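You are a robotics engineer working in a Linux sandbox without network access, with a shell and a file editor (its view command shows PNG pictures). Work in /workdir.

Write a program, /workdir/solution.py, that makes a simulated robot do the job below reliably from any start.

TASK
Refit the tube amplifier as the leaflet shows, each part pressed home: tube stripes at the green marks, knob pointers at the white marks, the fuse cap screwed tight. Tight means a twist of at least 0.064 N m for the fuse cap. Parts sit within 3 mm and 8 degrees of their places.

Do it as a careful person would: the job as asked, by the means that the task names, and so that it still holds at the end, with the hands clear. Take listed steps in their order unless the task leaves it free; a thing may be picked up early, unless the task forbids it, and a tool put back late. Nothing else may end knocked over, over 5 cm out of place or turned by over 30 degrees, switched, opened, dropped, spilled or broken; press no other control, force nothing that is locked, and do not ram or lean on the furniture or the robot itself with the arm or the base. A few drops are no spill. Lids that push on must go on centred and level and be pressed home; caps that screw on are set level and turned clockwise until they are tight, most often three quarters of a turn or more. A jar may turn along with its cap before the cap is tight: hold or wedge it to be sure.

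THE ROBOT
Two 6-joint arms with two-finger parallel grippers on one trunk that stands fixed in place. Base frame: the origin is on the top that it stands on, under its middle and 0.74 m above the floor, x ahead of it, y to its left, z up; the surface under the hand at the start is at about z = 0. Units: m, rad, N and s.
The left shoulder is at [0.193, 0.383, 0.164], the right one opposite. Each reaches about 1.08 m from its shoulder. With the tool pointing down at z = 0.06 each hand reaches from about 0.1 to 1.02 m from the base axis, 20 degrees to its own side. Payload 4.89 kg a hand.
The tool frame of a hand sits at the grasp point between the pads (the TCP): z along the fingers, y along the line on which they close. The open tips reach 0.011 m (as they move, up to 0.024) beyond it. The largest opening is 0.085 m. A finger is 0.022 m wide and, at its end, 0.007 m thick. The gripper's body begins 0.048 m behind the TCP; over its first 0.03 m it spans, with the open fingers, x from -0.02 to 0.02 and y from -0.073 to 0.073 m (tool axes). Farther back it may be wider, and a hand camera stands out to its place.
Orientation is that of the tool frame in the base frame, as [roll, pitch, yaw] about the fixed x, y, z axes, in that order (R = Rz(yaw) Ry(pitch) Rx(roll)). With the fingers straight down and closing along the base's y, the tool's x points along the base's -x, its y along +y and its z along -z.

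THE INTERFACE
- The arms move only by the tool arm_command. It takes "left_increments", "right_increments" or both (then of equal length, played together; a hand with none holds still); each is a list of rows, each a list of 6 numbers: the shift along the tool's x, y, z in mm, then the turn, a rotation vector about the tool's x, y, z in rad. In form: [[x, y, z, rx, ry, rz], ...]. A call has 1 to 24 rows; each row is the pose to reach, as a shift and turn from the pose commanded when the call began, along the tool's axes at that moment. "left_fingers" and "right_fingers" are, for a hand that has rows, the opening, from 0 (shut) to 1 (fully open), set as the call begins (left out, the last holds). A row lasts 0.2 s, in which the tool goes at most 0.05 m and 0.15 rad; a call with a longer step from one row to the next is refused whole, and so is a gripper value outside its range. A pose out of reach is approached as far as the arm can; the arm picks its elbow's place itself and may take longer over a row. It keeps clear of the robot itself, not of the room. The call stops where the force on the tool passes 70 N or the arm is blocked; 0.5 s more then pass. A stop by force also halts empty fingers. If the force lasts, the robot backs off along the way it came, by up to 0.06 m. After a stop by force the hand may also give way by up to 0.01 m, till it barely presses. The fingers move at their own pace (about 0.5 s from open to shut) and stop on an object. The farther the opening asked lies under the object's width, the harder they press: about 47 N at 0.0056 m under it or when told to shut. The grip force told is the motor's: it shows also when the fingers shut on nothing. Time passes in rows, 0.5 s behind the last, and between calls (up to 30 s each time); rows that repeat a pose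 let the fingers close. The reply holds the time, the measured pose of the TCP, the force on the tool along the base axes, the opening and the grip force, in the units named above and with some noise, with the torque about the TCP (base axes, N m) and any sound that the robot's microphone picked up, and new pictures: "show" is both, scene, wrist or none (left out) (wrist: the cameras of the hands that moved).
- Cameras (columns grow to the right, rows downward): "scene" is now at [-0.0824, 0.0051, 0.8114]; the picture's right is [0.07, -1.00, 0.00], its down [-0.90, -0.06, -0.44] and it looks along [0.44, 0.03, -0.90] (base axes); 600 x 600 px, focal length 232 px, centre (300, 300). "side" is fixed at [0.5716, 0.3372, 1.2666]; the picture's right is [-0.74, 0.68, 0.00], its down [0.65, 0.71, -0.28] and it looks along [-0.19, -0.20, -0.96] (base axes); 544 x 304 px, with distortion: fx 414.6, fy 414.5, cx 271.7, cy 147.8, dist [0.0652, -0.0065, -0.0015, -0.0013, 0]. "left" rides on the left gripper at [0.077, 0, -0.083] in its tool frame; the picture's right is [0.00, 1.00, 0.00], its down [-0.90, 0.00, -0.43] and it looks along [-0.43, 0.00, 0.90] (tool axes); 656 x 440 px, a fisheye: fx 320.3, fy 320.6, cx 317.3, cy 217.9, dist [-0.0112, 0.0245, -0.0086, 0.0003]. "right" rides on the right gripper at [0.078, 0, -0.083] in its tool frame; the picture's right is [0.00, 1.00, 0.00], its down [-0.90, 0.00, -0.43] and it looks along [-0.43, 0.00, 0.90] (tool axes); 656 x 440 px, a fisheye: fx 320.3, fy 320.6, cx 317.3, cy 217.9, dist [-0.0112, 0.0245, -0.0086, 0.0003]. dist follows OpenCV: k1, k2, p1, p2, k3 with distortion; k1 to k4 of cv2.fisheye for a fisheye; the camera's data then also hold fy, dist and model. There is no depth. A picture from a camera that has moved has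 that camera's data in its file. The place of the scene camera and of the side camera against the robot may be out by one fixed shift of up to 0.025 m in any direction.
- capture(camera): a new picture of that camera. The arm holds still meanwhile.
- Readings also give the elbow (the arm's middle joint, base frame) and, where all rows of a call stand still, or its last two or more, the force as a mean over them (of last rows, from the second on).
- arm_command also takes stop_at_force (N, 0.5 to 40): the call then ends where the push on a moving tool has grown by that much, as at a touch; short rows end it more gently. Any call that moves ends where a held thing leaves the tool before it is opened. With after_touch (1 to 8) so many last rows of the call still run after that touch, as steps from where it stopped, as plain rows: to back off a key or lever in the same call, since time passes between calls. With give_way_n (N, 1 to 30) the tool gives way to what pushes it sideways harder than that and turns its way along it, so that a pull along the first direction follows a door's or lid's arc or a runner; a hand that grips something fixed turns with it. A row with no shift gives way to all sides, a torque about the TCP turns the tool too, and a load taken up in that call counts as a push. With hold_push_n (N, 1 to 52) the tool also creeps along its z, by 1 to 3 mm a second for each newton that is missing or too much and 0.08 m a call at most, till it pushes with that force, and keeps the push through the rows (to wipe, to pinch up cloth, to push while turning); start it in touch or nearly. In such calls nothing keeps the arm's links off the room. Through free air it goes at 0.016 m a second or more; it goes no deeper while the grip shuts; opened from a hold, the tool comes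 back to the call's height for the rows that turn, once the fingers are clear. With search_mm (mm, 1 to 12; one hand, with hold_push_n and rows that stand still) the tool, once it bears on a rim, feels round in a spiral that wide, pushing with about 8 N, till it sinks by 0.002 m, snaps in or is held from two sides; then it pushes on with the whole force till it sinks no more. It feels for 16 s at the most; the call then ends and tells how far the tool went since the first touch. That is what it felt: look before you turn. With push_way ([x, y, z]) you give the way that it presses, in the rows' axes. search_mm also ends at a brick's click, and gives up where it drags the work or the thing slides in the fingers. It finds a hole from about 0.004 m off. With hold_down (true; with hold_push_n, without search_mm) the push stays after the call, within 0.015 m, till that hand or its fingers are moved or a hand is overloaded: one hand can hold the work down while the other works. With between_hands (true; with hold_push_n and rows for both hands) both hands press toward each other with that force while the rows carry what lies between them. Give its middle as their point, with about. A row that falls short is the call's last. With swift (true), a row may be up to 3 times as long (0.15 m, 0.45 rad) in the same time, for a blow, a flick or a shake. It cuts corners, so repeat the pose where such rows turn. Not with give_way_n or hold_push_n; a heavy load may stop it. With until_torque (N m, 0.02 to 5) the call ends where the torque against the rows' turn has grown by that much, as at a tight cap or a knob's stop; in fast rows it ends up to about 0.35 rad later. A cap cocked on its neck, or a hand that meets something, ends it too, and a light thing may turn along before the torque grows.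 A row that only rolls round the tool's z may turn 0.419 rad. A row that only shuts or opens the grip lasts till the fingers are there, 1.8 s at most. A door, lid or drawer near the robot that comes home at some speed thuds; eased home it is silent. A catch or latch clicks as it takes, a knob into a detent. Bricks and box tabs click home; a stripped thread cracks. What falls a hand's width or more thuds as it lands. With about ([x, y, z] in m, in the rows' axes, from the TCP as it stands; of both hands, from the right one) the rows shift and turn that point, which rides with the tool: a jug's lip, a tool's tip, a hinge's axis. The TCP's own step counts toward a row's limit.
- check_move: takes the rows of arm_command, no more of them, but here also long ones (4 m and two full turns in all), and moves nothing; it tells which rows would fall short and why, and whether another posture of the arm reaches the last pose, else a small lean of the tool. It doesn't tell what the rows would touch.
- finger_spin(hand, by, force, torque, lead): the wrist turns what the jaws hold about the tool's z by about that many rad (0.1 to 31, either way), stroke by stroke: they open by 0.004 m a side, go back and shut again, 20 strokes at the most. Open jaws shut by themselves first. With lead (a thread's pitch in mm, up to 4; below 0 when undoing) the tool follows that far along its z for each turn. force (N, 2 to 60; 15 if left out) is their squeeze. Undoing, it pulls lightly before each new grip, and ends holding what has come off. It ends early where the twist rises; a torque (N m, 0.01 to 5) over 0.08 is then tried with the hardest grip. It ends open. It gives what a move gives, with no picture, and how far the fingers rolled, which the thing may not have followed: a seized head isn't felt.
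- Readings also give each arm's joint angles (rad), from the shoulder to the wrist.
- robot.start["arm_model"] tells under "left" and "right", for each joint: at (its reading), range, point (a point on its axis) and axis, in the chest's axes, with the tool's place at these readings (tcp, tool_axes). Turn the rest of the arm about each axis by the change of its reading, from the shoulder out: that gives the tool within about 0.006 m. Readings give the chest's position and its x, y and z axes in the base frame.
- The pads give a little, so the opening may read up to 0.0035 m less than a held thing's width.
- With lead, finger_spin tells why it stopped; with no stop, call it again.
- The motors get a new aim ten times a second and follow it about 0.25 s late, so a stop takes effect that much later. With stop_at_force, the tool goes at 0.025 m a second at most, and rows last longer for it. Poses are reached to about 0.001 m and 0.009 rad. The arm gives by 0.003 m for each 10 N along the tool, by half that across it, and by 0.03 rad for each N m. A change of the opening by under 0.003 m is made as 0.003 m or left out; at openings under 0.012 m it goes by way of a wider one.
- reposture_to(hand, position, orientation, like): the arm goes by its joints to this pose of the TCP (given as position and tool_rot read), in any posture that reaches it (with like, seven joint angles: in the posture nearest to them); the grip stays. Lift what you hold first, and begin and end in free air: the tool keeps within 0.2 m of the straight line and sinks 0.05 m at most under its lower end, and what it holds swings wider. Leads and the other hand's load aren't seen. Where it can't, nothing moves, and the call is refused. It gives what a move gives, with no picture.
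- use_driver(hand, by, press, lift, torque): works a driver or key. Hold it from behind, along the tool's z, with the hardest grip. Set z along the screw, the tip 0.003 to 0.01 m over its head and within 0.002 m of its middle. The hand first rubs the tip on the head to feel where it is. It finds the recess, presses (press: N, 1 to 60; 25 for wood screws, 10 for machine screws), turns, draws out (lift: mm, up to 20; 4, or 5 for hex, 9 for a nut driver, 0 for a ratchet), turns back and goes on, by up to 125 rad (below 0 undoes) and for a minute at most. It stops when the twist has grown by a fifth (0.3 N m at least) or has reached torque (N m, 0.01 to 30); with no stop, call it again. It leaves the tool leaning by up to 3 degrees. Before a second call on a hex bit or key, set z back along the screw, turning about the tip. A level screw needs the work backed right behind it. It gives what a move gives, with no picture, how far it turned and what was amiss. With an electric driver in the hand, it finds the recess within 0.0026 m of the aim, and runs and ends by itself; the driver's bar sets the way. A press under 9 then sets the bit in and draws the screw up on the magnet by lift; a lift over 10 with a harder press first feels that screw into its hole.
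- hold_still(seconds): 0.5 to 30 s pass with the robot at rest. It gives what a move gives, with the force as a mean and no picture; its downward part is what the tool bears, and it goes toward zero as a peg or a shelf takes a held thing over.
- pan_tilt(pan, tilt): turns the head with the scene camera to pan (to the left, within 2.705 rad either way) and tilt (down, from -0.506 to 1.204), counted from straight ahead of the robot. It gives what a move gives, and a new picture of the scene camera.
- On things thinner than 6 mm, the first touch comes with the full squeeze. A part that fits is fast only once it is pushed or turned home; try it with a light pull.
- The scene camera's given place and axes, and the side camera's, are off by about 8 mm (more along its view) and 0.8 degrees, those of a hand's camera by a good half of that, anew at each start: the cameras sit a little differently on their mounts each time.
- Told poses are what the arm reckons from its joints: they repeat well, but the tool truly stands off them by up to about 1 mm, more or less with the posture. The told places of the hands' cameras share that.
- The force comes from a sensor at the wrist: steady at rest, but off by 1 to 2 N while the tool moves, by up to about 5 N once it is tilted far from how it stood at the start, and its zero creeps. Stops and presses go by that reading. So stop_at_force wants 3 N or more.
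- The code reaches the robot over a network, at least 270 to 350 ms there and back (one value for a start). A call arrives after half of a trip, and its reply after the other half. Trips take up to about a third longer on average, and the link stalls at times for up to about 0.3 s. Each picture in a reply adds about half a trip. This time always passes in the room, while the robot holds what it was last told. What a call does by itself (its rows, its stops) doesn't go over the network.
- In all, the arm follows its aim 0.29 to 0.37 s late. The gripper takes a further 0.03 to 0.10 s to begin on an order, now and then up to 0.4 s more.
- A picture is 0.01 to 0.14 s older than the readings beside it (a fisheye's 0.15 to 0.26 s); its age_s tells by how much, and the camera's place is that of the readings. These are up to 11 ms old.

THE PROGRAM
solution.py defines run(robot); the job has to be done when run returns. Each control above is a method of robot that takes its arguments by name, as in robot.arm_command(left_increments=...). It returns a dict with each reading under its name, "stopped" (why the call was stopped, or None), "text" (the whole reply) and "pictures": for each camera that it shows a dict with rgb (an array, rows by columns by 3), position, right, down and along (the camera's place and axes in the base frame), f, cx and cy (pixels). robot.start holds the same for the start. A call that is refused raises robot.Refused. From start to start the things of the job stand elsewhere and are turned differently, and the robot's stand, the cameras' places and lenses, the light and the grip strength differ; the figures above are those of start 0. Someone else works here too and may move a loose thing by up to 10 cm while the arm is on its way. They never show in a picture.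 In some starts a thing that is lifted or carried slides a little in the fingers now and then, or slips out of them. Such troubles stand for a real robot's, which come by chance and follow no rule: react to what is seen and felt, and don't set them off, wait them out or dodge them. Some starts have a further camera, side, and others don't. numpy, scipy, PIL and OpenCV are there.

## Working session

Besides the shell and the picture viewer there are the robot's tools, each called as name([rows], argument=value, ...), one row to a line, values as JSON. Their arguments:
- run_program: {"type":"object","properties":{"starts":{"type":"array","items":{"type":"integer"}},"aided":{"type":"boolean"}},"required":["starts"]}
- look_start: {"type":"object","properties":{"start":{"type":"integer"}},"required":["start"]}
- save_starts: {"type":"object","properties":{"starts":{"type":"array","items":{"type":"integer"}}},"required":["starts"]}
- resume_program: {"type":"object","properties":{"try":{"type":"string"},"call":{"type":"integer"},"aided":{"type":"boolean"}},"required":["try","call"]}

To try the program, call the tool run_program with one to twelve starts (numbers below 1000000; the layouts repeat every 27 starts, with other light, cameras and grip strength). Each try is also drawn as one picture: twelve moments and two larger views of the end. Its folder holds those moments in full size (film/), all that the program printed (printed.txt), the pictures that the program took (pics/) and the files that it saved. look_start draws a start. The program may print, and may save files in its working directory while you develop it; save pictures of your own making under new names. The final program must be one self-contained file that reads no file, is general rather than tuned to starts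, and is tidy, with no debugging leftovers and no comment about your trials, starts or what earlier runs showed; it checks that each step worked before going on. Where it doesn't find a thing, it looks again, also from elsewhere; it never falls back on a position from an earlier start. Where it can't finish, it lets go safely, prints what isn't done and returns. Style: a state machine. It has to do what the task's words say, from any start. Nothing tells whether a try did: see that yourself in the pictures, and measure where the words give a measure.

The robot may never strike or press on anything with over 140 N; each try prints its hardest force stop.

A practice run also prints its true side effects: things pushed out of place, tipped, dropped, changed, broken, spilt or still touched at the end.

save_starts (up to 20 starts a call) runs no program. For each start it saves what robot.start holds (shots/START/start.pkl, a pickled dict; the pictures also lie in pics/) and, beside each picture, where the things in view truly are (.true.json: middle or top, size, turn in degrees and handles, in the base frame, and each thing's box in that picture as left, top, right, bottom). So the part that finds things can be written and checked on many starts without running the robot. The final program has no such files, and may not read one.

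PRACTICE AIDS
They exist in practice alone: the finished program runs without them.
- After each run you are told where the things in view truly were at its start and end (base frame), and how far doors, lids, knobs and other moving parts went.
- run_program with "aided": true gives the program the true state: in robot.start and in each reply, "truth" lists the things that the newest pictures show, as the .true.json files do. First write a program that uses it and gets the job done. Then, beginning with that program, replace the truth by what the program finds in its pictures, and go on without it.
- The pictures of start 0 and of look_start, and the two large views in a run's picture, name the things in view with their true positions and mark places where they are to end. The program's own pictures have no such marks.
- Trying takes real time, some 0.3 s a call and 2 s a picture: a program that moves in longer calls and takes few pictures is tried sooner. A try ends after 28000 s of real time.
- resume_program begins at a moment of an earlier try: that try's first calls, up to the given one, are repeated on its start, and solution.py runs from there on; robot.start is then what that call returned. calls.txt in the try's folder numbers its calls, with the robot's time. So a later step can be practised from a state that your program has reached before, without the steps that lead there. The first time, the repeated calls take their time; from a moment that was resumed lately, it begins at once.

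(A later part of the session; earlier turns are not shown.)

run_program(starts=[91,95,105,107,103,106,93,94,83,81,87,96])

```text
start 91: the program ran to its end; ended at 2033 s after 767 calls; force stops 0; side effects: none; picture: runs/026_start91/film.png
truly, at the start (base frame, m): cartridge fuse middle [0.264, 0.272, 0.02], turned -81.0 degrees; brown based tube middle [0.526, 0.335, 0.02], turned -22.0 degrees; blue capacitor middle [0.523, -0.036, 0.015], turned -180.0 degrees; blue capacitor middle [0.123, -0.265, 0.015], turned -55.0 degrees; black based tube middle [0.544, 0.473, 0.015], turned -7.0 degrees; black based tube middle [0.394, 0.292, 0.055], turned -69.0 degrees; black based tube middle [0.319, 0.347, 0.055], turned -46.0 degrees; black based tube middle [0.244, 0.403, 0.055], turned -96.0 degrees; red based tube middle [0.475, 0.535, 0.014], turned -7.0 degrees; shield can middle [0.432, -0.237, 0.019], turned -62.0 degrees; red based tube middle [0.329, 0.282, 0.042], turned -116.0 degrees; shield can middle [0.635, -0.378, 0.019], turned -23.0 degrees; red based tube middle [0.254, 0.338, 0.042], turned -73.0 degrees; shield can middle [0.491, -0.342, 0.019], turned 79.0 degrees; pointer knob middle [0.282, -0.163, 0.01], turned -47.0 degrees; pointer knob middle [0.175, -0.147, 0.01], turned 174.0 degrees
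truly, at the end (base frame, m): brown based tube middle [0.422, 0.05, 0.116], turned -89.0 degrees; blue capacitor middle [0.428, -0.008, 0.086], turned -59.0 degrees; blue capacitor middle [0.428, 0.108, 0.086], turned 41.0 degrees; black based tube middle [0.354, 0.166, 0.106], turned -90.0 degrees; black based tube middle [0.354, 0.002, 0.106], turned -90.0 degrees; black based tube middle [0.354, 0.098, 0.106], turned -89.0 degrees; black based tube middle [0.354, -0.066, 0.106], turned -90.0 degrees; red based tube middle [0.304, 0.132, 0.093], turned -90.0 degrees; shield can middle [0.304, 0.132, 0.097], turned 0.0 degrees; red based tube middle [0.304, 0.05, 0.093], turned -90.0 degrees; shield can middle [0.304, 0.05, 0.097], turned 0.0 degrees; red based tube middle [0.304, -0.032, 0.093], turned -90.0 degrees; shield can middle [0.304, -0.032, 0.097], turned 0.0 degrees; pointer knob middle [0.256, 0.009, 0.069], turned -91.0 degrees; pointer knob middle [0.256, 0.091, 0.069], turned -90.0 degrees; pointer knob middle [0.256, -0.074, 0.069], turned -90.0 degrees

start 95: the program ran to its end; ended at 2449 s after 1019 calls; force stops 0; side effects: none; picture: runs/026_start95/film.png
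truly, at the start (base frame, m): cartridge fuse middle [0.238, 0.333, 0.02], turned -92.0 degrees; brown based tube middle [0.495, 0.414, 0.02], turned -23.0 degrees; blue capacitor middle [0.39, -0.417, 0.015], turned -170.0 degrees; blue capacitor middle [0.453, -0.181, 0.015], turned -7.0 degrees; black based tube middle [0.386, 0.511, 0.015], turned 97.0 degrees; black based tube middle [0.521, 0.198, 0.015], turned -36.0 degrees; black based tube middle [0.306, 0.396, 0.055], turned -57.0 degrees; black based tube middle [0.243, 0.465, 0.055], turned -107.0 degrees; red based tube middle [0.308, 0.462, 0.042], turned -67.0 degrees; shield can middle [0.629, -0.231, 0.019], turned 131.0 degrees; red based tube middle [0.26, 0.255, 0.014], turned 81.0 degrees; shield can middle [0.532, -0.353, 0.019], turned 147.0 degrees; red based tube middle [0.24, 0.399, 0.042], turned -84.0 degrees; shield can middle [0.196, -0.382, 0.019], turned -134.0 degrees; pointer knob middle [0.136, -0.168, 0.01], turned 36.0 degrees; pointer knob middle [0.256, -0.215, 0.01], turned -78.0 degrees
truly, at the end (base frame, m): brown based tube middle [0.422, 0.05, 0.116], turned -92.0 degrees; blue capacitor middle [0.428, 0.108, 0.086], turned 51.0 degrees; blue capacitor middle [0.428, -0.008, 0.086], turned -42.0 degrees; black based tube middle [0.354, -0.066, 0.106], turned -89.0 degrees; black based tube middle [0.354, 0.166, 0.106], turned -89.0 degrees; black based tube middle [0.354, 0.098, 0.106], turned -93.0 degrees; black based tube middle [0.354, 0.002, 0.106], turned -89.0 degrees; red based tube middle [0.304, 0.132, 0.093], turned -90.0 degrees; shield can middle [0.304, 0.05, 0.097], turned 0.0 degrees; red based tube middle [0.304, -0.032, 0.093], turned -91.0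 degrees; shield can middle [0.304, 0.132, 0.097], turned 0.0 degrees; red based tube middle [0.304, 0.05, 0.093], turned -91.0 degrees; shield can middle [0.225, -0.484, 0.02], turned -180.0 degrees; pointer knob middle [0.136, -0.168, 0.01], turned 36.0 degrees; pointer knob middle [0.256, -0.215, 0.01], turned -78.0 degrees; pointer knob middle [0.169, -0.277, 0.01], turned 114.0 degrees

start 105: the program ran to its end; ended at 2046 s after 819 calls; force stops 0; side effects: none; picture: runs/026_start105/film.png
truly, at the start (base frame, m): cartridge fuse middle [0.269, 0.275, 0.02], turned -81.0 degrees; brown based tube middle [0.389, 0.361, 0.065], turned -61.0 degrees; blue capacitor middle [0.173, -0.265, 0.015], turned -173.0 degrees; blue capacitor middle [0.1, -0.07, 0.015], turned 101.0 degrees; black based tube middle [0.538, 0.399, 0.015], turned 92.0 degrees; black based tube middle [0.497, 0.283, 0.015], turned -29.0 degrees; black based tube middle [0.324, 0.35, 0.055], turned -46.0 degrees; black based tube middle [0.249, 0.406, 0.055], turned -96.0 degrees; red based tube middle [0.398, 0.527, 0.014], turned 119.0 degrees; shield can middle [0.536, -0.123, 0.019], turned -178.0 degrees; red based tube middle [0.334, 0.285, 0.042], turned -116.0 degrees; shield can middle [0.336, -0.361, 0.019], turned -26.0 degrees; red based tube middle [0.259, 0.34, 0.042], turned -73.0 degrees; shield can middle [0.466, -0.21, 0.019], turned 4.0 degrees; pointer knob middle [0.182, -0.133, 0.01], turned 54.0 degrees; pointer knob middle [0.248, -0.209, 0.01], turned -129.0 degrees
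truly, at the end (base frame, m): brown based tube middle [0.422, 0.05, 0.116], turned -90.0 degrees; blue capacitor middle [0.428, 0.108, 0.087], turned 51.0 degrees; blue capacitor middle [0.428, -0.008, 0.086], turned -49.0 degrees; black based tube middle [0.354, 0.098, 0.106], turned -90.0 degrees; black based tube middle [0.354, 0.166, 0.106], turned -90.0 degrees; black based tube middle [0.354, 0.002, 0.106], turned -87.0 degrees; black based tube middle [0.354, -0.066, 0.106], turned -94.0 degrees; red based tube middle [0.304, 0.132, 0.093], turned -90.0 degrees; shield can middle [0.304, -0.032, 0.097], turned 0.0 degrees; red based tube middle [0.304, 0.05, 0.093], turned -91.0 degrees; shield can middle [0.304, 0.05, 0.097], turned 0.0 degrees; red based tube middle [0.304, -0.032, 0.093], turned -90.0 degrees; shield can middle [0.304, 0.132, 0.097], turned 0.0 degrees; pointer knob middle [0.256, 0.009, 0.069], turned -90.0 degrees; pointer knob middle [0.256, 0.091, 0.069], turned -91.0 degrees; pointer knob middle [0.256, -0.074, 0.069], turned -90.0 degrees

start 107: the program ran to its end; ended at 18 s after 10 calls; force stops 0; side effects: none; picture: runs/026_start107/film.png
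truly, at the start (base frame, m): cartridge fuse middle [0.199, 0.363, 0.02], turned -109.0 degrees; brown based tube middle [0.423, 0.372, 0.021], turned -63.0 degrees; blue capacitor middle [0.529, -0.087, 0.015], turned -9.0 degrees; blue capacitor middle [0.618, -0.236, 0.015], turned -170.0 degrees; black based tube middle [0.366, 0.445, 0.055], turned -139.0 degrees; black based tube middle [0.512, 0.268, 0.015], turned 165.0 degrees; black based tube middle [0.282, 0.404, 0.055], turned -74.0 degrees; black based tube middle [0.241, 0.488, 0.055], turned -124.0 degrees; red based tube middle [0.304, 0.466, 0.042], turned -84.0 degrees; shield can middle [0.162, -0.038, 0.019], turned 95.0 degrees; red based tube middle [0.371, 0.245, 0.014], turned 54.0 degrees; shield can middle [0.477, -0.201, 0.019], turned 6.0 degrees; red based tube middle [0.22, 0.425, 0.042], turned -101.0 degrees; shield can middle [0.517, -0.285, 0.019], turned 174.0 degrees; pointer knob middle [0.293, -0.282, 0.01], turned -145.0 degrees; pointer knob middle [0.099, -0.176, 0.01], turned 21.0 degrees
truly, at the end (base frame, m): cartridge fuse middle [0.199, 0.363, 0.02], turned -109.0 degrees; brown based tube middle [0.423, 0.372, 0.021], turned -63.0 degrees; blue capacitor middle [0.529, -0.087, 0.015], turned -9.0 degrees; blue capacitor middle [0.618, -0.236, 0.015], turned -170.0 degrees; black based tube middle [0.366, 0.445, 0.055], turned -139.0 degrees; black based tube middle [0.512, 0.268, 0.015], turned 165.0 degrees; black based tube middle [0.282, 0.404, 0.055], turned -74.0 degrees; black based tube middle [0.241, 0.488, 0.055], turned -124.0 degrees; red based tube middle [0.304, 0.466, 0.042], turned -84.0 degrees; shield can middle [0.162, -0.038, 0.019], turned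 95.0 degrees; red based tube middle [0.371, 0.245, 0.014], turned 54.0 degrees; shield can middle [0.477, -0.201, 0.019], turned 6.0 degrees; red based tube middle [0.22, 0.425, 0.042], turned -101.0 degrees; shield can middle [0.517, -0.285, 0.019], turned 174.0 degrees; pointer knob middle [0.293, -0.282, 0.01], turned -145.0 degrees; pointer knob middle [0.099, -0.176, 0.01], turned 21.0 degrees

start 103: the program ran to its end; ended at 2207 s after 851 calls; force stops 0; side effects: none; picture: runs/026_start103/film.png
truly, at the start (base frame, m): cartridge fuse middle [0.25, 0.285, 0.02], turned -89.0 degrees; brown based tube middle [0.522, 0.252, 0.02], turned 168.0 degrees; blue capacitor middle [0.18, -0.072, 0.015], turned 93.0 degrees; blue capacitor middle [0.354, -0.365, 0.015], turned -124.0 degrees; black based tube middle [0.628, 0.378, 0.015], turned 111.0 degrees; black based tube middle [0.382, 0.288, 0.055], turned -77.0 degrees; black based tube middle [0.314, 0.352, 0.055], turned -54.0 degrees; black based tube middle [0.294, 0.485, 0.015], turned 60.0 degrees; red based tube middle [0.313, 0.418, 0.042], turned -64.0 degrees; shield can middle [0.4, -0.264, 0.019], turned -36.0 degrees; red based tube middle [0.316, 0.286, 0.042], turned -124.0 degrees; shield can middle [0.534, -0.089, 0.019], turned -32.0 degrees; red based tube middle [0.248, 0.351, 0.042], turned -81.0 degrees; shield can middle [0.597, -0.339, 0.019], turned 172.0 degrees; pointer knob middle [0.212, -0.193, 0.01], turned 32.0 degrees; pointer knob middle [0.1, -0.282, 0.01], turned -33.0 degrees
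truly, at the end (base frame, m): brown based tube middle [0.422, 0.05, 0.116], turned -90.0 degrees; blue capacitor middle [0.428, -0.008, 0.087], turned -58.0 degrees; blue capacitor middle [0.428, 0.108, 0.086], turned 51.0 degrees; black based tube middle [0.354, 0.166, 0.106], turned -90.0 degrees; black based tube middle [0.354, -0.066, 0.106], turned -90.0 degrees; black based tube middle [0.354, 0.002, 0.106], turned -90.0 degrees; black based tube middle [0.354, 0.098, 0.106], turned -89.0 degrees; red based tube middle [0.304, 0.05, 0.093], turned -91.0 degrees; shield can middle [0.304, -0.032, 0.097], turned 1.0 degrees; red based tube middle [0.304, 0.132, 0.093], turned -90.0 degrees; shield can middle [0.304, 0.05, 0.097], turned 0.0 degrees; red based tube middle [0.304, -0.032, 0.093], turned -90.0 degrees; shield can middle [0.304, 0.132, 0.097], turned -1.0 degrees; pointer knob middle [0.256, 0.091, 0.069], turned -91.0 degrees; pointer knob middle [0.256, -0.074, 0.069], turned -89.0 degrees; pointer knob middle [0.256, 0.009, 0.069], turned -90.0 degrees

start 106: the program ran to its end; ended at 3289 s after 1275 calls; force stops 0; side effects: none; picture: runs/026_start106/film.png
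truly, at the start (base frame, m): cartridge fuse middle [0.184, 0.199, 0.02], turned -90.0 degrees; brown based tube middle [0.316, 0.265, 0.065], turned -70.0 degrees; blue capacitor middle [0.436, -0.266, 0.015], turned -101.0 degrees; blue capacitor middle [0.404, -0.544, 0.015], turned -178.0 degrees; black based tube middle [0.461, 0.257, 0.015], turned -143.0 degrees; black based tube middle [0.412, 0.135, 0.015], turned 173.0 degrees; black based tube middle [0.25, 0.265, 0.055], turned -55.0 degrees; black based tube middle [-0.008, 0.258, 0.015], turned 112.0 degrees; red based tube middle [0.25, 0.331, 0.042], turned -65.0 degrees; shield can middle [0.427, -0.08, 0.019], turned 106.0 degrees; red based tube middle [0.25, 0.199, 0.042], turned -125.0 degrees; shield can middle [0.267, -0.46, 0.019], turned 155.0 degrees; red based tube middle [0.184, 0.265, 0.042], turned -82.0 degrees; shield can middle [0.51, -0.408, 0.019], turned 96.0 degrees; pointer knob middle [0.083, -0.087, 0.01], turned 82.0 degrees; pointer knob middle [0.019, -0.291, 0.01], turned -157.0 degrees
truly, at the end (base frame, m): brown based tube middle [0.322, -0.05, 0.116], turned -90.0 degrees; blue capacitor middle [0.328, 0.008, 0.086], turned 51.0 degrees; blue capacitor middle [0.328, -0.108, 0.086], turned -54.0 degrees; black based tube middle [0.254, 0.066, 0.106], turned -90.0 degrees; black based tube middle [0.254, -0.002, 0.106], turned -90.0 degrees; black based tube middle [0.254, -0.166, 0.106], turned -91.0 degrees; black based tube middle [0.254, -0.098, 0.106], turned -90.0 degrees; red based tube middle [0.204, -0.132, 0.093], turned -89.0 degrees; shield can middle [0.204, 0.032, 0.097], turned -1.0 degrees; red based tube middle [0.204, 0.032, 0.093], turned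 -90.0 degrees; shield can middle [0.204, -0.132, 0.097], turned 0.0 degrees; red based tube middle [0.204, -0.05, 0.093], turned -90.0 degrees; shield can middle [0.204, -0.05, 0.097], turned 0.0 degrees; pointer knob middle [0.156, 0.074, 0.069], turned -91.0 degrees; pointer knob middle [0.019, -0.291, 0.01], turned -157.0 degrees; pointer knob middle [0.156, -0.091, 0.069], turned -90.0 degrees

start 93: the program ran to its end; ended at 2317 s after 904 calls; force stops 0; side effects: none; picture: runs/026_start93/film.png
truly, at the start (base frame, m): cartridge fuse middle [0.284, 0.299, 0.02], turned -90.0 degrees; brown based tube middle [0.416, 0.365, 0.065], turned -70.0 degrees; blue capacitor middle [0.559, -0.401, 0.015], turned 148.0 degrees; blue capacitor middle [0.512, -0.077, 0.015], turned -166.0 degrees; black based tube middle [0.624, 0.38, 0.015], turned 10.0 degrees; black based tube middle [0.412, 0.247, 0.015], turned 77.0 degrees; black based tube middle [0.35, 0.365, 0.055], turned -55.0 degrees; black based tube middle [0.35, 0.551, 0.015], turned -103.0 degrees; red based tube middle [0.477, 0.501, 0.014], turned 52.0 degrees; shield can middle [0.064, -0.278, 0.019], turned -19.0 degrees; red based tube middle [0.35, 0.299, 0.042], turned -125.0 degrees; shield can middle [0.429, -0.234, 0.019], turned -123.0 degrees; red based tube middle [0.197, 0.305, 0.014], turned -48.0 degrees; shield can middle [0.388, -0.398, 0.019], turned -41.0 degrees; pointer knob middle [0.173, -0.09, 0.01], turned 32.0 degrees; pointer knob middle [0.051, -0.119, 0.01], turned -11.0 degrees
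truly, at the end (base frame, m): brown based tube middle [0.422, 0.05, 0.116], turned -90.0 degrees; blue capacitor middle [0.428, 0.108, 0.086], turned 50.0 degrees; blue capacitor middle [0.428, -0.008, 0.086], turned -57.0 degrees; black based tube middle [0.354, 0.166, 0.106], turned -90.0 degrees; black based tube middle [0.354, -0.066, 0.106], turned -90.0 degrees; black based tube middle [0.354, 0.002, 0.106], turned -90.0 degrees; black based tube middle [0.354, 0.098, 0.106], turned -90.0 degrees; red based tube middle [0.304, 0.05, 0.093], turned -90.0 degrees; shield can middle [0.304, -0.032, 0.097], turned 0.0 degrees; red based tube middle [0.304, -0.032, 0.093], turned -90.0 degrees; shield can middle [0.304, 0.05, 0.097], turned 1.0 degrees; red based tube middle [0.304, 0.132, 0.093], turned -90.0 degrees; shield can middle [0.304, 0.132, 0.097], turned 0.0 degrees; pointer knob middle [0.256, 0.174, 0.069], turned -92.0 degrees; pointer knob middle [0.256, 0.091, 0.069], turned -90.0 degrees; pointer knob middle [0.256, -0.074, 0.069], turned -89.0 degrees

start 94: the program ran to its end; ended at 2278 s after 925 calls; force stops 0; side effects: none; picture: runs/026_start94/film.png
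truly, at the start (base frame, m): cartridge fuse middle [0.219, 0.391, 0.02], turned -101.0 degrees; brown based tube middle [0.486, 0.385, 0.02], turned 0.0 degrees; blue capacitor middle [0.477, -0.168, 0.015], turned 157.0 degrees; blue capacitor middle [0.34, -0.351, 0.015], turned 15.0 degrees; black based tube middle [0.533, 0.507, 0.015], turned 121.0 degrees; black based tube middle [0.512, 0.293, 0.015], turned 119.0 degrees; black based tube middle [0.297, 0.443, 0.055], turned -66.0 degrees; black based tube middle [0.244, 0.52, 0.055], turned -116.0 degrees; red based tube middle [0.309, 0.508, 0.042], turned -76.0 degrees; shield can middle [0.564, -0.165, 0.019], turned 140.0 degrees; red based tube middle [0.408, 0.295, 0.014], turned 63.0 degrees; shield can middle [0.278, -0.276, 0.019], turned -176.0 degrees; red based tube middle [0.232, 0.455, 0.042], turned -93.0 degrees; shield can middle [0.514, -0.027, 0.019], turned -72.0 degrees; pointer knob middle [0.165, 0.059, 0.01], turned -109.0 degrees; pointer knob middle [0.144, -0.089, 0.01], turned -69.0 degrees
truly, at the end (base frame, m): brown based tube middle [0.422, 0.1, 0.116], turned -92.0 degrees; blue capacitor middle [0.428, 0.042, 0.086], turned -50.0 degrees; blue capacitor middle [0.428, 0.158, 0.086], turned 50.0 degrees; black based tube middle [0.354, 0.216, 0.106], turned -89.0 degrees; black based tube middle [0.354, 0.148, 0.106], turned -90.0 degrees; black based tube middle [0.354, 0.052, 0.106], turned -91.0 degrees; black based tube middle [0.354, -0.016, 0.106], turned -88.0 degrees; red based tube middle [0.304, 0.182, 0.093], turned -90.0 degrees; shield can middle [0.304, 0.182, 0.097], turned 1.0 degrees; red based tube middle [0.304, 0.018, 0.093], turned -90.0 degrees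; shield can middle [0.304, 0.018, 0.097], turned -123.0 degrees; red based tube middle [0.304, 0.1, 0.093], turned -90.0 degrees; shield can middle [0.304, 0.1, 0.097], turned 14.0 degrees; pointer knob middle [0.256, 0.224, 0.069], turned -91.0 degrees; pointer knob middle [0.256, 0.141, 0.069], turned -89.0 degrees; pointer knob middle [0.256, -0.024, 0.069], turned -89.0 degrees

start 83: the program ran to its end; ended at 2488 s after 923 calls; force stops 0; side effects: none; picture: runs/026_start83/film.png
truly, at the start (base frame, m): cartridge fuse middle [0.284, 0.199, 0.02], turned -90.0 degrees; brown based tube middle [0.416, 0.265, 0.065], turned -70.0 degrees; blue capacitor middle [0.372, -0.47, 0.015], turned 72.0 degrees; blue capacitor middle [0.59, -0.331, 0.015], turned -74.0 degrees; black based tube middle [0.416, 0.331, 0.055], turned -120.0 degrees; black based tube middle [0.416, 0.199, 0.055], turned -78.0 degrees; black based tube middle [0.35, 0.265, 0.055], turned -55.0 degrees; black based tube middle [0.178, 0.36, 0.015], turned 100.0 degrees; red based tube middle [0.35, 0.331, 0.042], turned -65.0 degrees; shield can middle [0.49, -0.386, 0.019], turned 132.0 degrees; red based tube middle [0.315, 0.149, 0.014], turned 77.0 degrees; shield can middle [0.603, -0.447, 0.019], turned -45.0 degrees; red based tube middle [0.178, 0.257, 0.014], turned 104.0 degrees; shield can middle [0.244, -0.526, 0.019], turned 69.0 degrees; pointer knob middle [0.094, -0.172, 0.01], turned 15.0 degrees; pointer knob middle [0.167, -0.224, 0.01], turned -113.0 degrees
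truly, at the end (base frame, m): brown based tube middle [0.422, -0.05, 0.116], turned -89.0 degrees; blue capacitor middle [0.428, 0.008, 0.086], turned 50.0 degrees; blue capacitor middle [0.428, -0.108, 0.086], turned -50.0 degrees; black based tube middle [0.354, -0.098, 0.106], turned -90.0 degrees; black based tube middle [0.354, -0.002, 0.106], turned -90.0 degrees; black based tube middle [0.354, -0.166, 0.106], turned -89.0 degrees; black based tube middle [0.354, 0.066, 0.106], turned -90.0 degrees; red based tube middle [0.304, -0.05, 0.093], turned -91.0 degrees; shield can middle [0.304, 0.032, 0.097], turned 0.0 degrees; red based tube middle [0.304, -0.132, 0.093], turned -91.0 degrees; shield can middle [0.304, -0.05, 0.097], turned 0.0 degrees; red based tube middle [0.304, 0.032, 0.093], turned -91.0 degrees; shield can middle [0.304, -0.132, 0.097], turned -2.0 degrees; pointer knob middle [0.256, 0.074, 0.069], turned -91.0 degrees; pointer knob middle [0.256, -0.009, 0.069], turned -90.0 degrees; pointer knob middle [0.256, -0.091, 0.069], turned -91.0 degrees

start 81: the program ran to its end; ended at 1755 s after 709 calls; force stops 0; side effects: none; picture: runs/026_start81/film.png
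truly, at the start (base frame, m): cartridge fuse middle [0.25, 0.322, 0.02], turned -98.0 degrees; brown based tube middle [0.563, 0.341, 0.02], turned 46.0 degrees; blue capacitor middle [0.514, -0.219, 0.015], turned 169.0 degrees; blue capacitor middle [0.535, 0.003, 0.015], turned 180.0 degrees; black based tube middle [0.399, 0.435, 0.055], turned -128.0 degrees; black based tube middle [0.381, 0.305, 0.055], turned -86.0 degrees; black based tube middle [0.325, 0.379, 0.055], turned -63.0 degrees; black based tube middle [0.268, 0.453, 0.055], turned -113.0 degrees; red based tube middle [0.333, 0.444, 0.042], turned -73.0 degrees; shield can middle [0.528, -0.299, 0.019], turned -165.0 degrees; red based tube middle [0.316, 0.313, 0.042], turned -133.0 degrees; shield can middle [0.422, -0.219, 0.019], turned -78.0 degrees; red based tube middle [0.259, 0.388, 0.042], turned -90.0 degrees; shield can middle [0.528, -0.452, 0.019], turned 146.0 degrees; pointer knob middle [0.215, -0.161, 0.01], turned 94.0 degrees; pointer knob middle [0.086, -0.162, 0.01], turned -51.0 degrees
truly, at the end (base frame, m): brown based tube middle [0.422, 0.05, 0.116], turned -91.0 degrees; blue capacitor middle [0.428, -0.009, 0.086], turned -50.0 degrees; blue capacitor middle [0.428, 0.108, 0.086], turned 50.0 degrees; black based tube middle [0.354, 0.098, 0.106], turned -90.0 degrees; black based tube middle [0.354, 0.002, 0.106], turned -90.0 degrees; black based tube middle [0.354, 0.166, 0.106], turned -90.0 degrees; black based tube middle [0.354, -0.066, 0.106], turned -90.0 degrees; red based tube middle [0.304, 0.05, 0.093], turned -90.0 degrees; shield can middle [0.304, -0.032, 0.097], turned 0.0 degrees; red based tube middle [0.304, 0.132, 0.093], turned -91.0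 degrees; shield can middle [0.304, 0.05, 0.097], turned 0.0 degrees; red based tube middle [0.304, -0.032, 0.093], turned -91.0 degrees; shield can middle [0.304, 0.132, 0.097], turned 0.0 degrees; pointer knob middle [0.256, 0.091, 0.069], turned -90.0 degrees; pointer knob middle [0.256, 0.009, 0.069], turned -89.0 degrees; pointer knob middle [0.256, -0.074, 0.069], turned -89.0 degrees

start 87: the program ran to its end; ended at 2179 s after 859 calls; force stops 0; side effects: none; picture: runs/026_start87/film.png
truly, at the start (base frame, m): cartridge fuse middle [0.284, 0.299, 0.02], turned -90.0 degrees; brown based tube middle [0.504, 0.334, 0.02], turned -41.0 degrees; blue capacitor middle [0.502, 0.013, 0.015], turned 127.0 degrees; blue capacitor middle [0.346, -0.303, 0.015], turned -25.0 degrees; black based tube middle [0.556, 0.511, 0.015], turned 130.0 degrees; black based tube middle [0.462, 0.255, 0.015], turned 100.0 degrees; black based tube middle [0.35, 0.365, 0.055], turned -55.0 degrees; black based tube middle [0.293, 0.561, 0.015], turned 46.0 degrees; red based tube middle [0.434, 0.526, 0.014], turned 115.0 degrees; shield can middle [0.471, -0.243, 0.019], turned -157.0 degrees; red based tube middle [0.35, 0.299, 0.042], turned -125.0 degrees; shield can middle [0.354, -0.433, 0.019], turned -60.0 degrees; red based tube middle [0.284, 0.365, 0.042], turned -82.0 degrees; shield can middle [0.508, -0.058, 0.019], turned -84.0 degrees; pointer knob middle [0.203, -0.207, 0.01], turned 95.0 degrees; pointer knob middle [0.214, -0.297, 0.01], turned -130.0 degrees
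truly, at the end (base frame, m): brown based tube middle [0.422, 0.05, 0.116], turned -89.0 degrees; blue capacitor middle [0.428, -0.008, 0.086], turned -42.0 degrees; blue capacitor middle [0.428, 0.108, 0.086], turned 50.0 degrees; black based tube middle [0.354, 0.166, 0.106], turned -90.0 degrees; black based tube middle [0.353, -0.066, 0.106], turned -89.0 degrees; black based tube middle [0.354, 0.002, 0.106], turned -90.0 degrees; black based tube middle [0.354, 0.098, 0.106], turned -89.0 degrees; red based tube middle [0.304, 0.132, 0.093], turned -91.0 degrees; shield can middle [0.304, 0.05, 0.097], turned 0.0 degrees; red based tube middle [0.304, 0.05, 0.093], turned -90.0 degrees; shield can middle [0.304, 0.132, 0.097], turned 0.0 degrees; red based tube middle [0.304, -0.032, 0.093], turned -90.0 degrees; shield can middle [0.304, -0.032, 0.097], turned 14.0 degrees; pointer knob middle [0.256, 0.174, 0.069], turned -90.0 degrees; pointer knob middle [0.256, 0.009, 0.069], turned -90.0 degrees; pointer knob middle [0.256, 0.091, 0.069], turned -90.0 degrees

start 96: the program ran to its end; ended at 2144 s after 856 calls; force stops 0; side effects: none; picture: runs/026_start96/film.png
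truly, at the start (base frame, m): cartridge fuse middle [0.284, 0.199, 0.02], turned -90.0 degrees; brown based tube middle [0.416, 0.265, 0.065], turned -70.0 degrees; blue capacitor middle [0.196, -0.321, 0.015], turned -32.0 degrees; blue capacitor middle [0.501, -0.35, 0.015], turned -164.0 degrees; black based tube middle [0.525, 0.402, 0.015], turned -93.0 degrees; black based tube middle [0.489, 0.232, 0.015], turned -179.0 degrees; black based tube middle [0.35, 0.265, 0.055], turned -55.0 degrees; black based tube middle [0.124, 0.291, 0.015], turned -37.0 degrees; red based tube middle [0.328, 0.412, 0.014], turned 111.0 degrees; shield can middle [0.397, -0.548, 0.019], turned -135.0 degrees; red based tube middle [0.35, 0.199, 0.042], turned -125.0 degrees; shield can middle [0.414, -0.384, 0.019], turned -124.0 degrees; red based tube middle [0.22, 0.242, 0.014], turned -39.0 degrees; shield can middle [0.244, -0.502, 0.019], turned -102.0 degrees; pointer knob middle [0.175, -0.167, 0.01], turned -64.0 degrees; pointer knob middle [0.264, -0.332, 0.01], turned 45.0 degrees
truly, at the end (base frame, m): brown based tube middle [0.422, -0.05, 0.116], turned -90.0 degrees; blue capacitor middle [0.428, -0.108, 0.086], turned -50.0 degrees; blue capacitor middle [0.428, 0.008, 0.087], turned 50.0 degrees; black based tube middle [0.354, -0.002, 0.106], turned -90.0 degrees; black based tube middle [0.354, 0.066, 0.106], turned -90.0 degrees; black based tube middle [0.354, -0.166, 0.106], turned -89.0 degrees; black based tube middle [0.354, -0.098, 0.106], turned -87.0 degrees; red based tube middle [0.304, 0.032, 0.093], turned -90.0 degrees; shield can middle [0.304, 0.032, 0.097], turned 0.0 degrees; red based tube middle [0.304, -0.05, 0.093], turned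 -91.0 degrees; shield can middle [0.304, -0.05, 0.097], turned 0.0 degrees; red based tube middle [0.304, -0.132, 0.093], turned -90.0 degrees; shield can middle [0.304, -0.132, 0.097], turned 14.0 degrees; pointer knob middle [0.256, -0.091, 0.069], turned -91.0 degrees; pointer knob middle [0.256, -0.174, 0.069], turned -90.0 degrees; pointer knob middle [0.256, -0.009, 0.069], turned -91.0 degrees
```

```bash
cd /workdir; ls runs | tail -15; for d in runs/026_*; do echo "== $d"; grep -n '!!\|leant\|FORCED\|skew\|refitted\|Not done\|not done' $d/log.txt | cut -c1-220 | head -20; done
```

```text
025_start37
025_start53
025_start78
026_start103
026_start105
026_start106
026_start107
026_start81
026_start83
026_start87
026_start91
026_start93
026_start94
026_start95
026_start96
== runs/026_start103
41:   #134 skew 1.5 mark-178.5
42:!! A brown tube is fitted.
67:!! A capacitor is fitted.
90:!! A capacitor is fitted.
114:   #235 skew 0.5 mark-179.5
115:!! A black tube is fitted.
139:   FORCED SKEW
147:   #293 skew 10.0 mark-170.0
148:!! The black tube sits turned by 10 degrees.
165:   #309 skew 0.9 mark-179.1
166:!! A black tube is fitted.
186:   #331 skew 0.9 mark-178.9
187:!! A black tube is fitted.
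207:   #352 skew 0.1 mark-179.7
208:!! A black tube is fitted.
221:   FORCED SKEW
229:   #373 skew 8.7 mark-171.0
230:!! The red tube sits turned by 9 degrees.
247:   #389 skew 0.4 mark-179.3
248:!! A red tube is fitted.
== runs/026_start105
23:   #76 skew 0.3 mark-179.6
24:!! A brown tube is fitted.
47:!! A capacitor is fitted.
71:!! A capacitor is fitted.
95:   #176 skew 0.0 mark179.9
96:!! A black tube is fitted.
113:   FORCED SKEW
121:   #212 skew 9.4 mark-170.7
122:!! The black tube sits turned by 9 degrees.
139:   #228 skew 0.7 mark-179.4
140:!! A black tube is fitted.
176:   #296 skew 1.0 mark-178.8
177:!! A black tube is fitted.
197:   #317 skew 0.9 mark179.2
198:!! A black tube is fitted.
215:   FORCED SKEW
223:   #353 skew 8.6 mark-171.5
224:!! The red tube sits turned by 9 degrees.
241:   #369 skew 0.1 mark179.9
242:!! A red tube is fitted.
== runs/026_start106
23:   #76 skew 0.2 mark-179.8
24:!! A brown tube is fitted.
56:!! A capacitor is fitted.
80:!! A capacitor is fitted.
111:   #251 skew 0.8 mark-179.3
112:!! A black tube is fitted.
116:!! Setback: the right arm fell short of [-0.01   0.261  0.095].
123:!! Setback: the right arm fell short of [-0.014  0.253  0.066].
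171:   #354 skew 1.1 mark-178.9
172:!! A black tube is fitted.
204:   #402 skew 0.3 mark179.7
205:!! A black tube is fitted.
225:   #424 skew 0.6 mark179.5
226:!! A black tube is fitted.
246:   #445 skew 0.1 mark179.9
247:!! A red tube is fitted.
267:   #468 skew 0.2 mark-179.8
268:!! A red tube is fitted.
288:   #493 skew 0.9 mark-179.2
289:!! A red tube is fitted.
== runs/026_start107
4:!! Setback: the left arm fell short of [0.402 0.635 0.4  ].
10:!! Setback: the left arm fell short of [0.402 0.635 0.4  ].
16:!! Setback: the left arm fell short of [0.402 0.635 0.4  ].
22:!! Setback: the left arm fell short of [0.402 0.635 0.4  ].
28:!! Setback: the left arm fell short of [0.402 0.635 0.4  ].
34:!! Setback: the left arm fell short of [0.402 0.635 0.4  ].
40:!! Setback: the left arm fell short of [0.402 0.635 0.4  ].
46:!! Setback: the left arm fell short of [0.402 0.635 0.4  ].
49:!! Setback: the left arm fell short of [0.402 0.635 0.4  ].
50:!! Not fitted: brown tube, capacitor, capacitor, black tube, black tube, black tube, black tube, red tube, red tube, red tube, shield can, shield can, shield can, fuse, fuse cap, knob, knob, knob, knob.
== runs/026_start81
27:   #93 skew 0.1 mark-180.0
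28:!! A brown tube is fitted.
52:!! A capacitor is fitted.
77:!! A capacitor is fitted.
97:   #178 skew 0.3 mark179.7
98:!! A black tube is fitted.
118:   #199 skew 0.2 mark-179.8
119:!! A black tube is fitted.
139:   #220 skew 0.3 mark-179.6
140:!! A black tube is fitted.
160:   #241 skew 0.2 mark-179.8
161:!! A black tube is fitted.
181:   #262 skew 0.6 mark179.5
182:!! A red tube is fitted.
202:   #282 skew 0.2 mark179.8
203:!! A red tube is fitted.
223:   #305 skew 0.1 mark179.8
224:!! A red tube is fitted.
247:!! A shield can is fitted.
271:!! A shield can is fitted.
== runs/026_start83
23:   #76 skew 0.5 mark-179.4
24:!! A brown tube is fitted.
49:!! A capacitor is fitted.
73:!! A capacitor is fitted.
141:   #300 skew 0.6 mark-179.4
142:!! A black tube is fitted.
162:   #321 skew 0.3 mark-179.7
163:!! A black tube is fitted.
183:   #342 skew 0.1 mark-179.8
184:!! A black tube is fitted.
204:   #363 skew 0.8 mark-179.2
205:!! A black tube is fitted.
236:   #422 skew 0.0 mark180.0
237:!! A red tube is fitted.
257:   #443 skew 0.8 mark179.2
258:!! A red tube is fitted.
301:   #533 skew 0.5 mark-179.4
302:!! A red tube is fitted.
327:!! A shield can is fitted.
355:!! A shield can is fitted.
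== runs/026_start87
34:   #112 skew 0.6 mark-179.4
35:!! A brown tube is fitted.
59:!! A capacitor is fitted.
93:!! A capacitor is fitted.
117:   #230 skew 0.4 mark179.6
118:!! A black tube is fitted.
156:   #308 skew 0.8 mark-179.2
157:!! A black tube is fitted.
177:   #330 skew 0.6 mark-179.3
178:!! A black tube is fitted.
211:   #380 skew 0.7 mark-179.2
212:!! A black tube is fitted.
236:   #416 skew 0.4 mark-179.5
237:!! A red tube is fitted.
257:   #438 skew 0.1 mark179.9
258:!! A red tube is fitted.
278:   #461 skew 0.2 mark179.8
279:!! A red tube is fitted.
303:!! A shield can is fitted.
327:!! A shield can is fitted.
== runs/026_start91
34:   #112 skew 2.0 mark-178.1
35:!! A brown tube is fitted.
60:!! A capacitor is fitted.
85:!! A capacitor is fitted.
109:   #224 skew 0.5 mark-179.6
110:!! A black tube is fitted.
130:   #247 skew 0.4 mark-179.6
131:!! A black tube is fitted.
151:   #268 skew 0.4 mark179.6
152:!! A black tube is fitted.
172:   #289 skew 0.6 mark-179.3
173:!! A black tube is fitted.
197:   #325 skew 0.3 mark-179.7
198:!! A red tube is fitted.
218:   #347 skew 0.3 mark-179.7
219:!! A red tube is fitted.
239:   #370 skew 0.7 mark179.2
240:!! A red tube is fitted.
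266:!! A shield can is fitted.
293:!! A shield can is fitted.
== runs/026_start93
23:   #76 skew 0.3 mark-179.7
24:!! A brown tube is fitted.
49:!! A capacitor is fitted.
74:!! A capacitor is fitted.
105:   #201 skew 0.2 mark-179.8
106:!! A black tube is fitted.
130:   #241 skew 0.5 mark179.5
131:!! A black tube is fitted.
151:   #263 skew 0.0 mark180.0
152:!! A black tube is fitted.
232:   #393 skew 0.0 mark-179.9
233:!! A black tube is fitted.
257:   #431 skew 0.5 mark179.5
258:!! A red tube is fitted.
282:   #464 skew 0.8 mark179.3
283:!! A red tube is fitted.
303:   #486 skew 0.1 mark-180.0
304:!! A red tube is fitted.
327:!! A shield can is fitted.
350:!! A shield can is fitted.
== runs/026_start94
34:   #112 skew 0.8 mark179.3
35:!! A brown tube is fitted.
60:!! A capacitor is fitted.
84:!! A capacitor is fitted.
108:   #215 skew 0.5 mark-179.5
109:!! A black tube is fitted.
140:   #271 skew 0.3 mark179.7
141:!! A black tube is fitted.
161:   #294 skew 1.0 mark-179.0
162:!! A black tube is fitted.
184:   #322 skew 0.2 mark179.9
185:!! A black tube is fitted.
205:   #344 skew 10.4 mark169.6
206:!! The red tube sits turned by 10 degrees.
223:   #360 skew 0.8 mark179.3
224:!! A red tube is fitted.
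253:   #406 skew 0.2 mark-179.8
254:!! A red tube is fitted.
290:   #465 skew 0.6 mark179.4
291:!! A red tube is fitted.
== runs/026_start95
41:   #135 skew 0.7 mark-179.3
42:!! A brown tube is fitted.
66:!! A capacitor is fitted.
90:!! A capacitor is fitted.
121:   #258 skew 0.5 mark-179.6
122:!! A black tube is fitted.
137:   FORCED SKEW
145:   #286 skew 9.8 mark-170.3
146:!! The black tube sits turned by 10 degrees.
163:   #302 skew 0.3 mark179.7
164:!! A black tube is fitted.
186:   #329 skew 0.6 mark-179.4
187:!! A black tube is fitted.
237:   #434 skew 0.5 mark-179.5
238:!! A black tube is fitted.
251:   FORCED SKEW
259:   #455 skew 8.8 mark-171.2
260:!! The red tube sits turned by 9 degrees.
277:   #471 skew 0.2 mark179.8
278:!! A red tube is fitted.
== runs/026_start96
23:   #76 skew 0.7 mark-179.3
24:!! A brown tube is fitted.
47:!! A capacitor is fitted.
71:!! A capacitor is fitted.
95:   #180 skew 0.5 mark179.5
96:!! A black tube is fitted.
115:   FORCED SKEW
123:   #219 skew 9.0 mark-171.0
124:!! The black tube sits turned by 9 degrees.
141:   #235 skew 0.7 mark-179.3
142:!! A black tube is fitted.
173:   #291 skew 0.9 mark-179.0
174:!! A black tube is fitted.
194:   #312 skew 0.6 mark-179.3
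195:!! A black tube is fitted.
219:   FORCED SKEW
227:   #365 skew 8.1 mark-171.9
228:!! The red tube sits turned by 8 degrees.
245:   #381 skew 0.2 mark179.8
246:!! A red tube is fitted.
```

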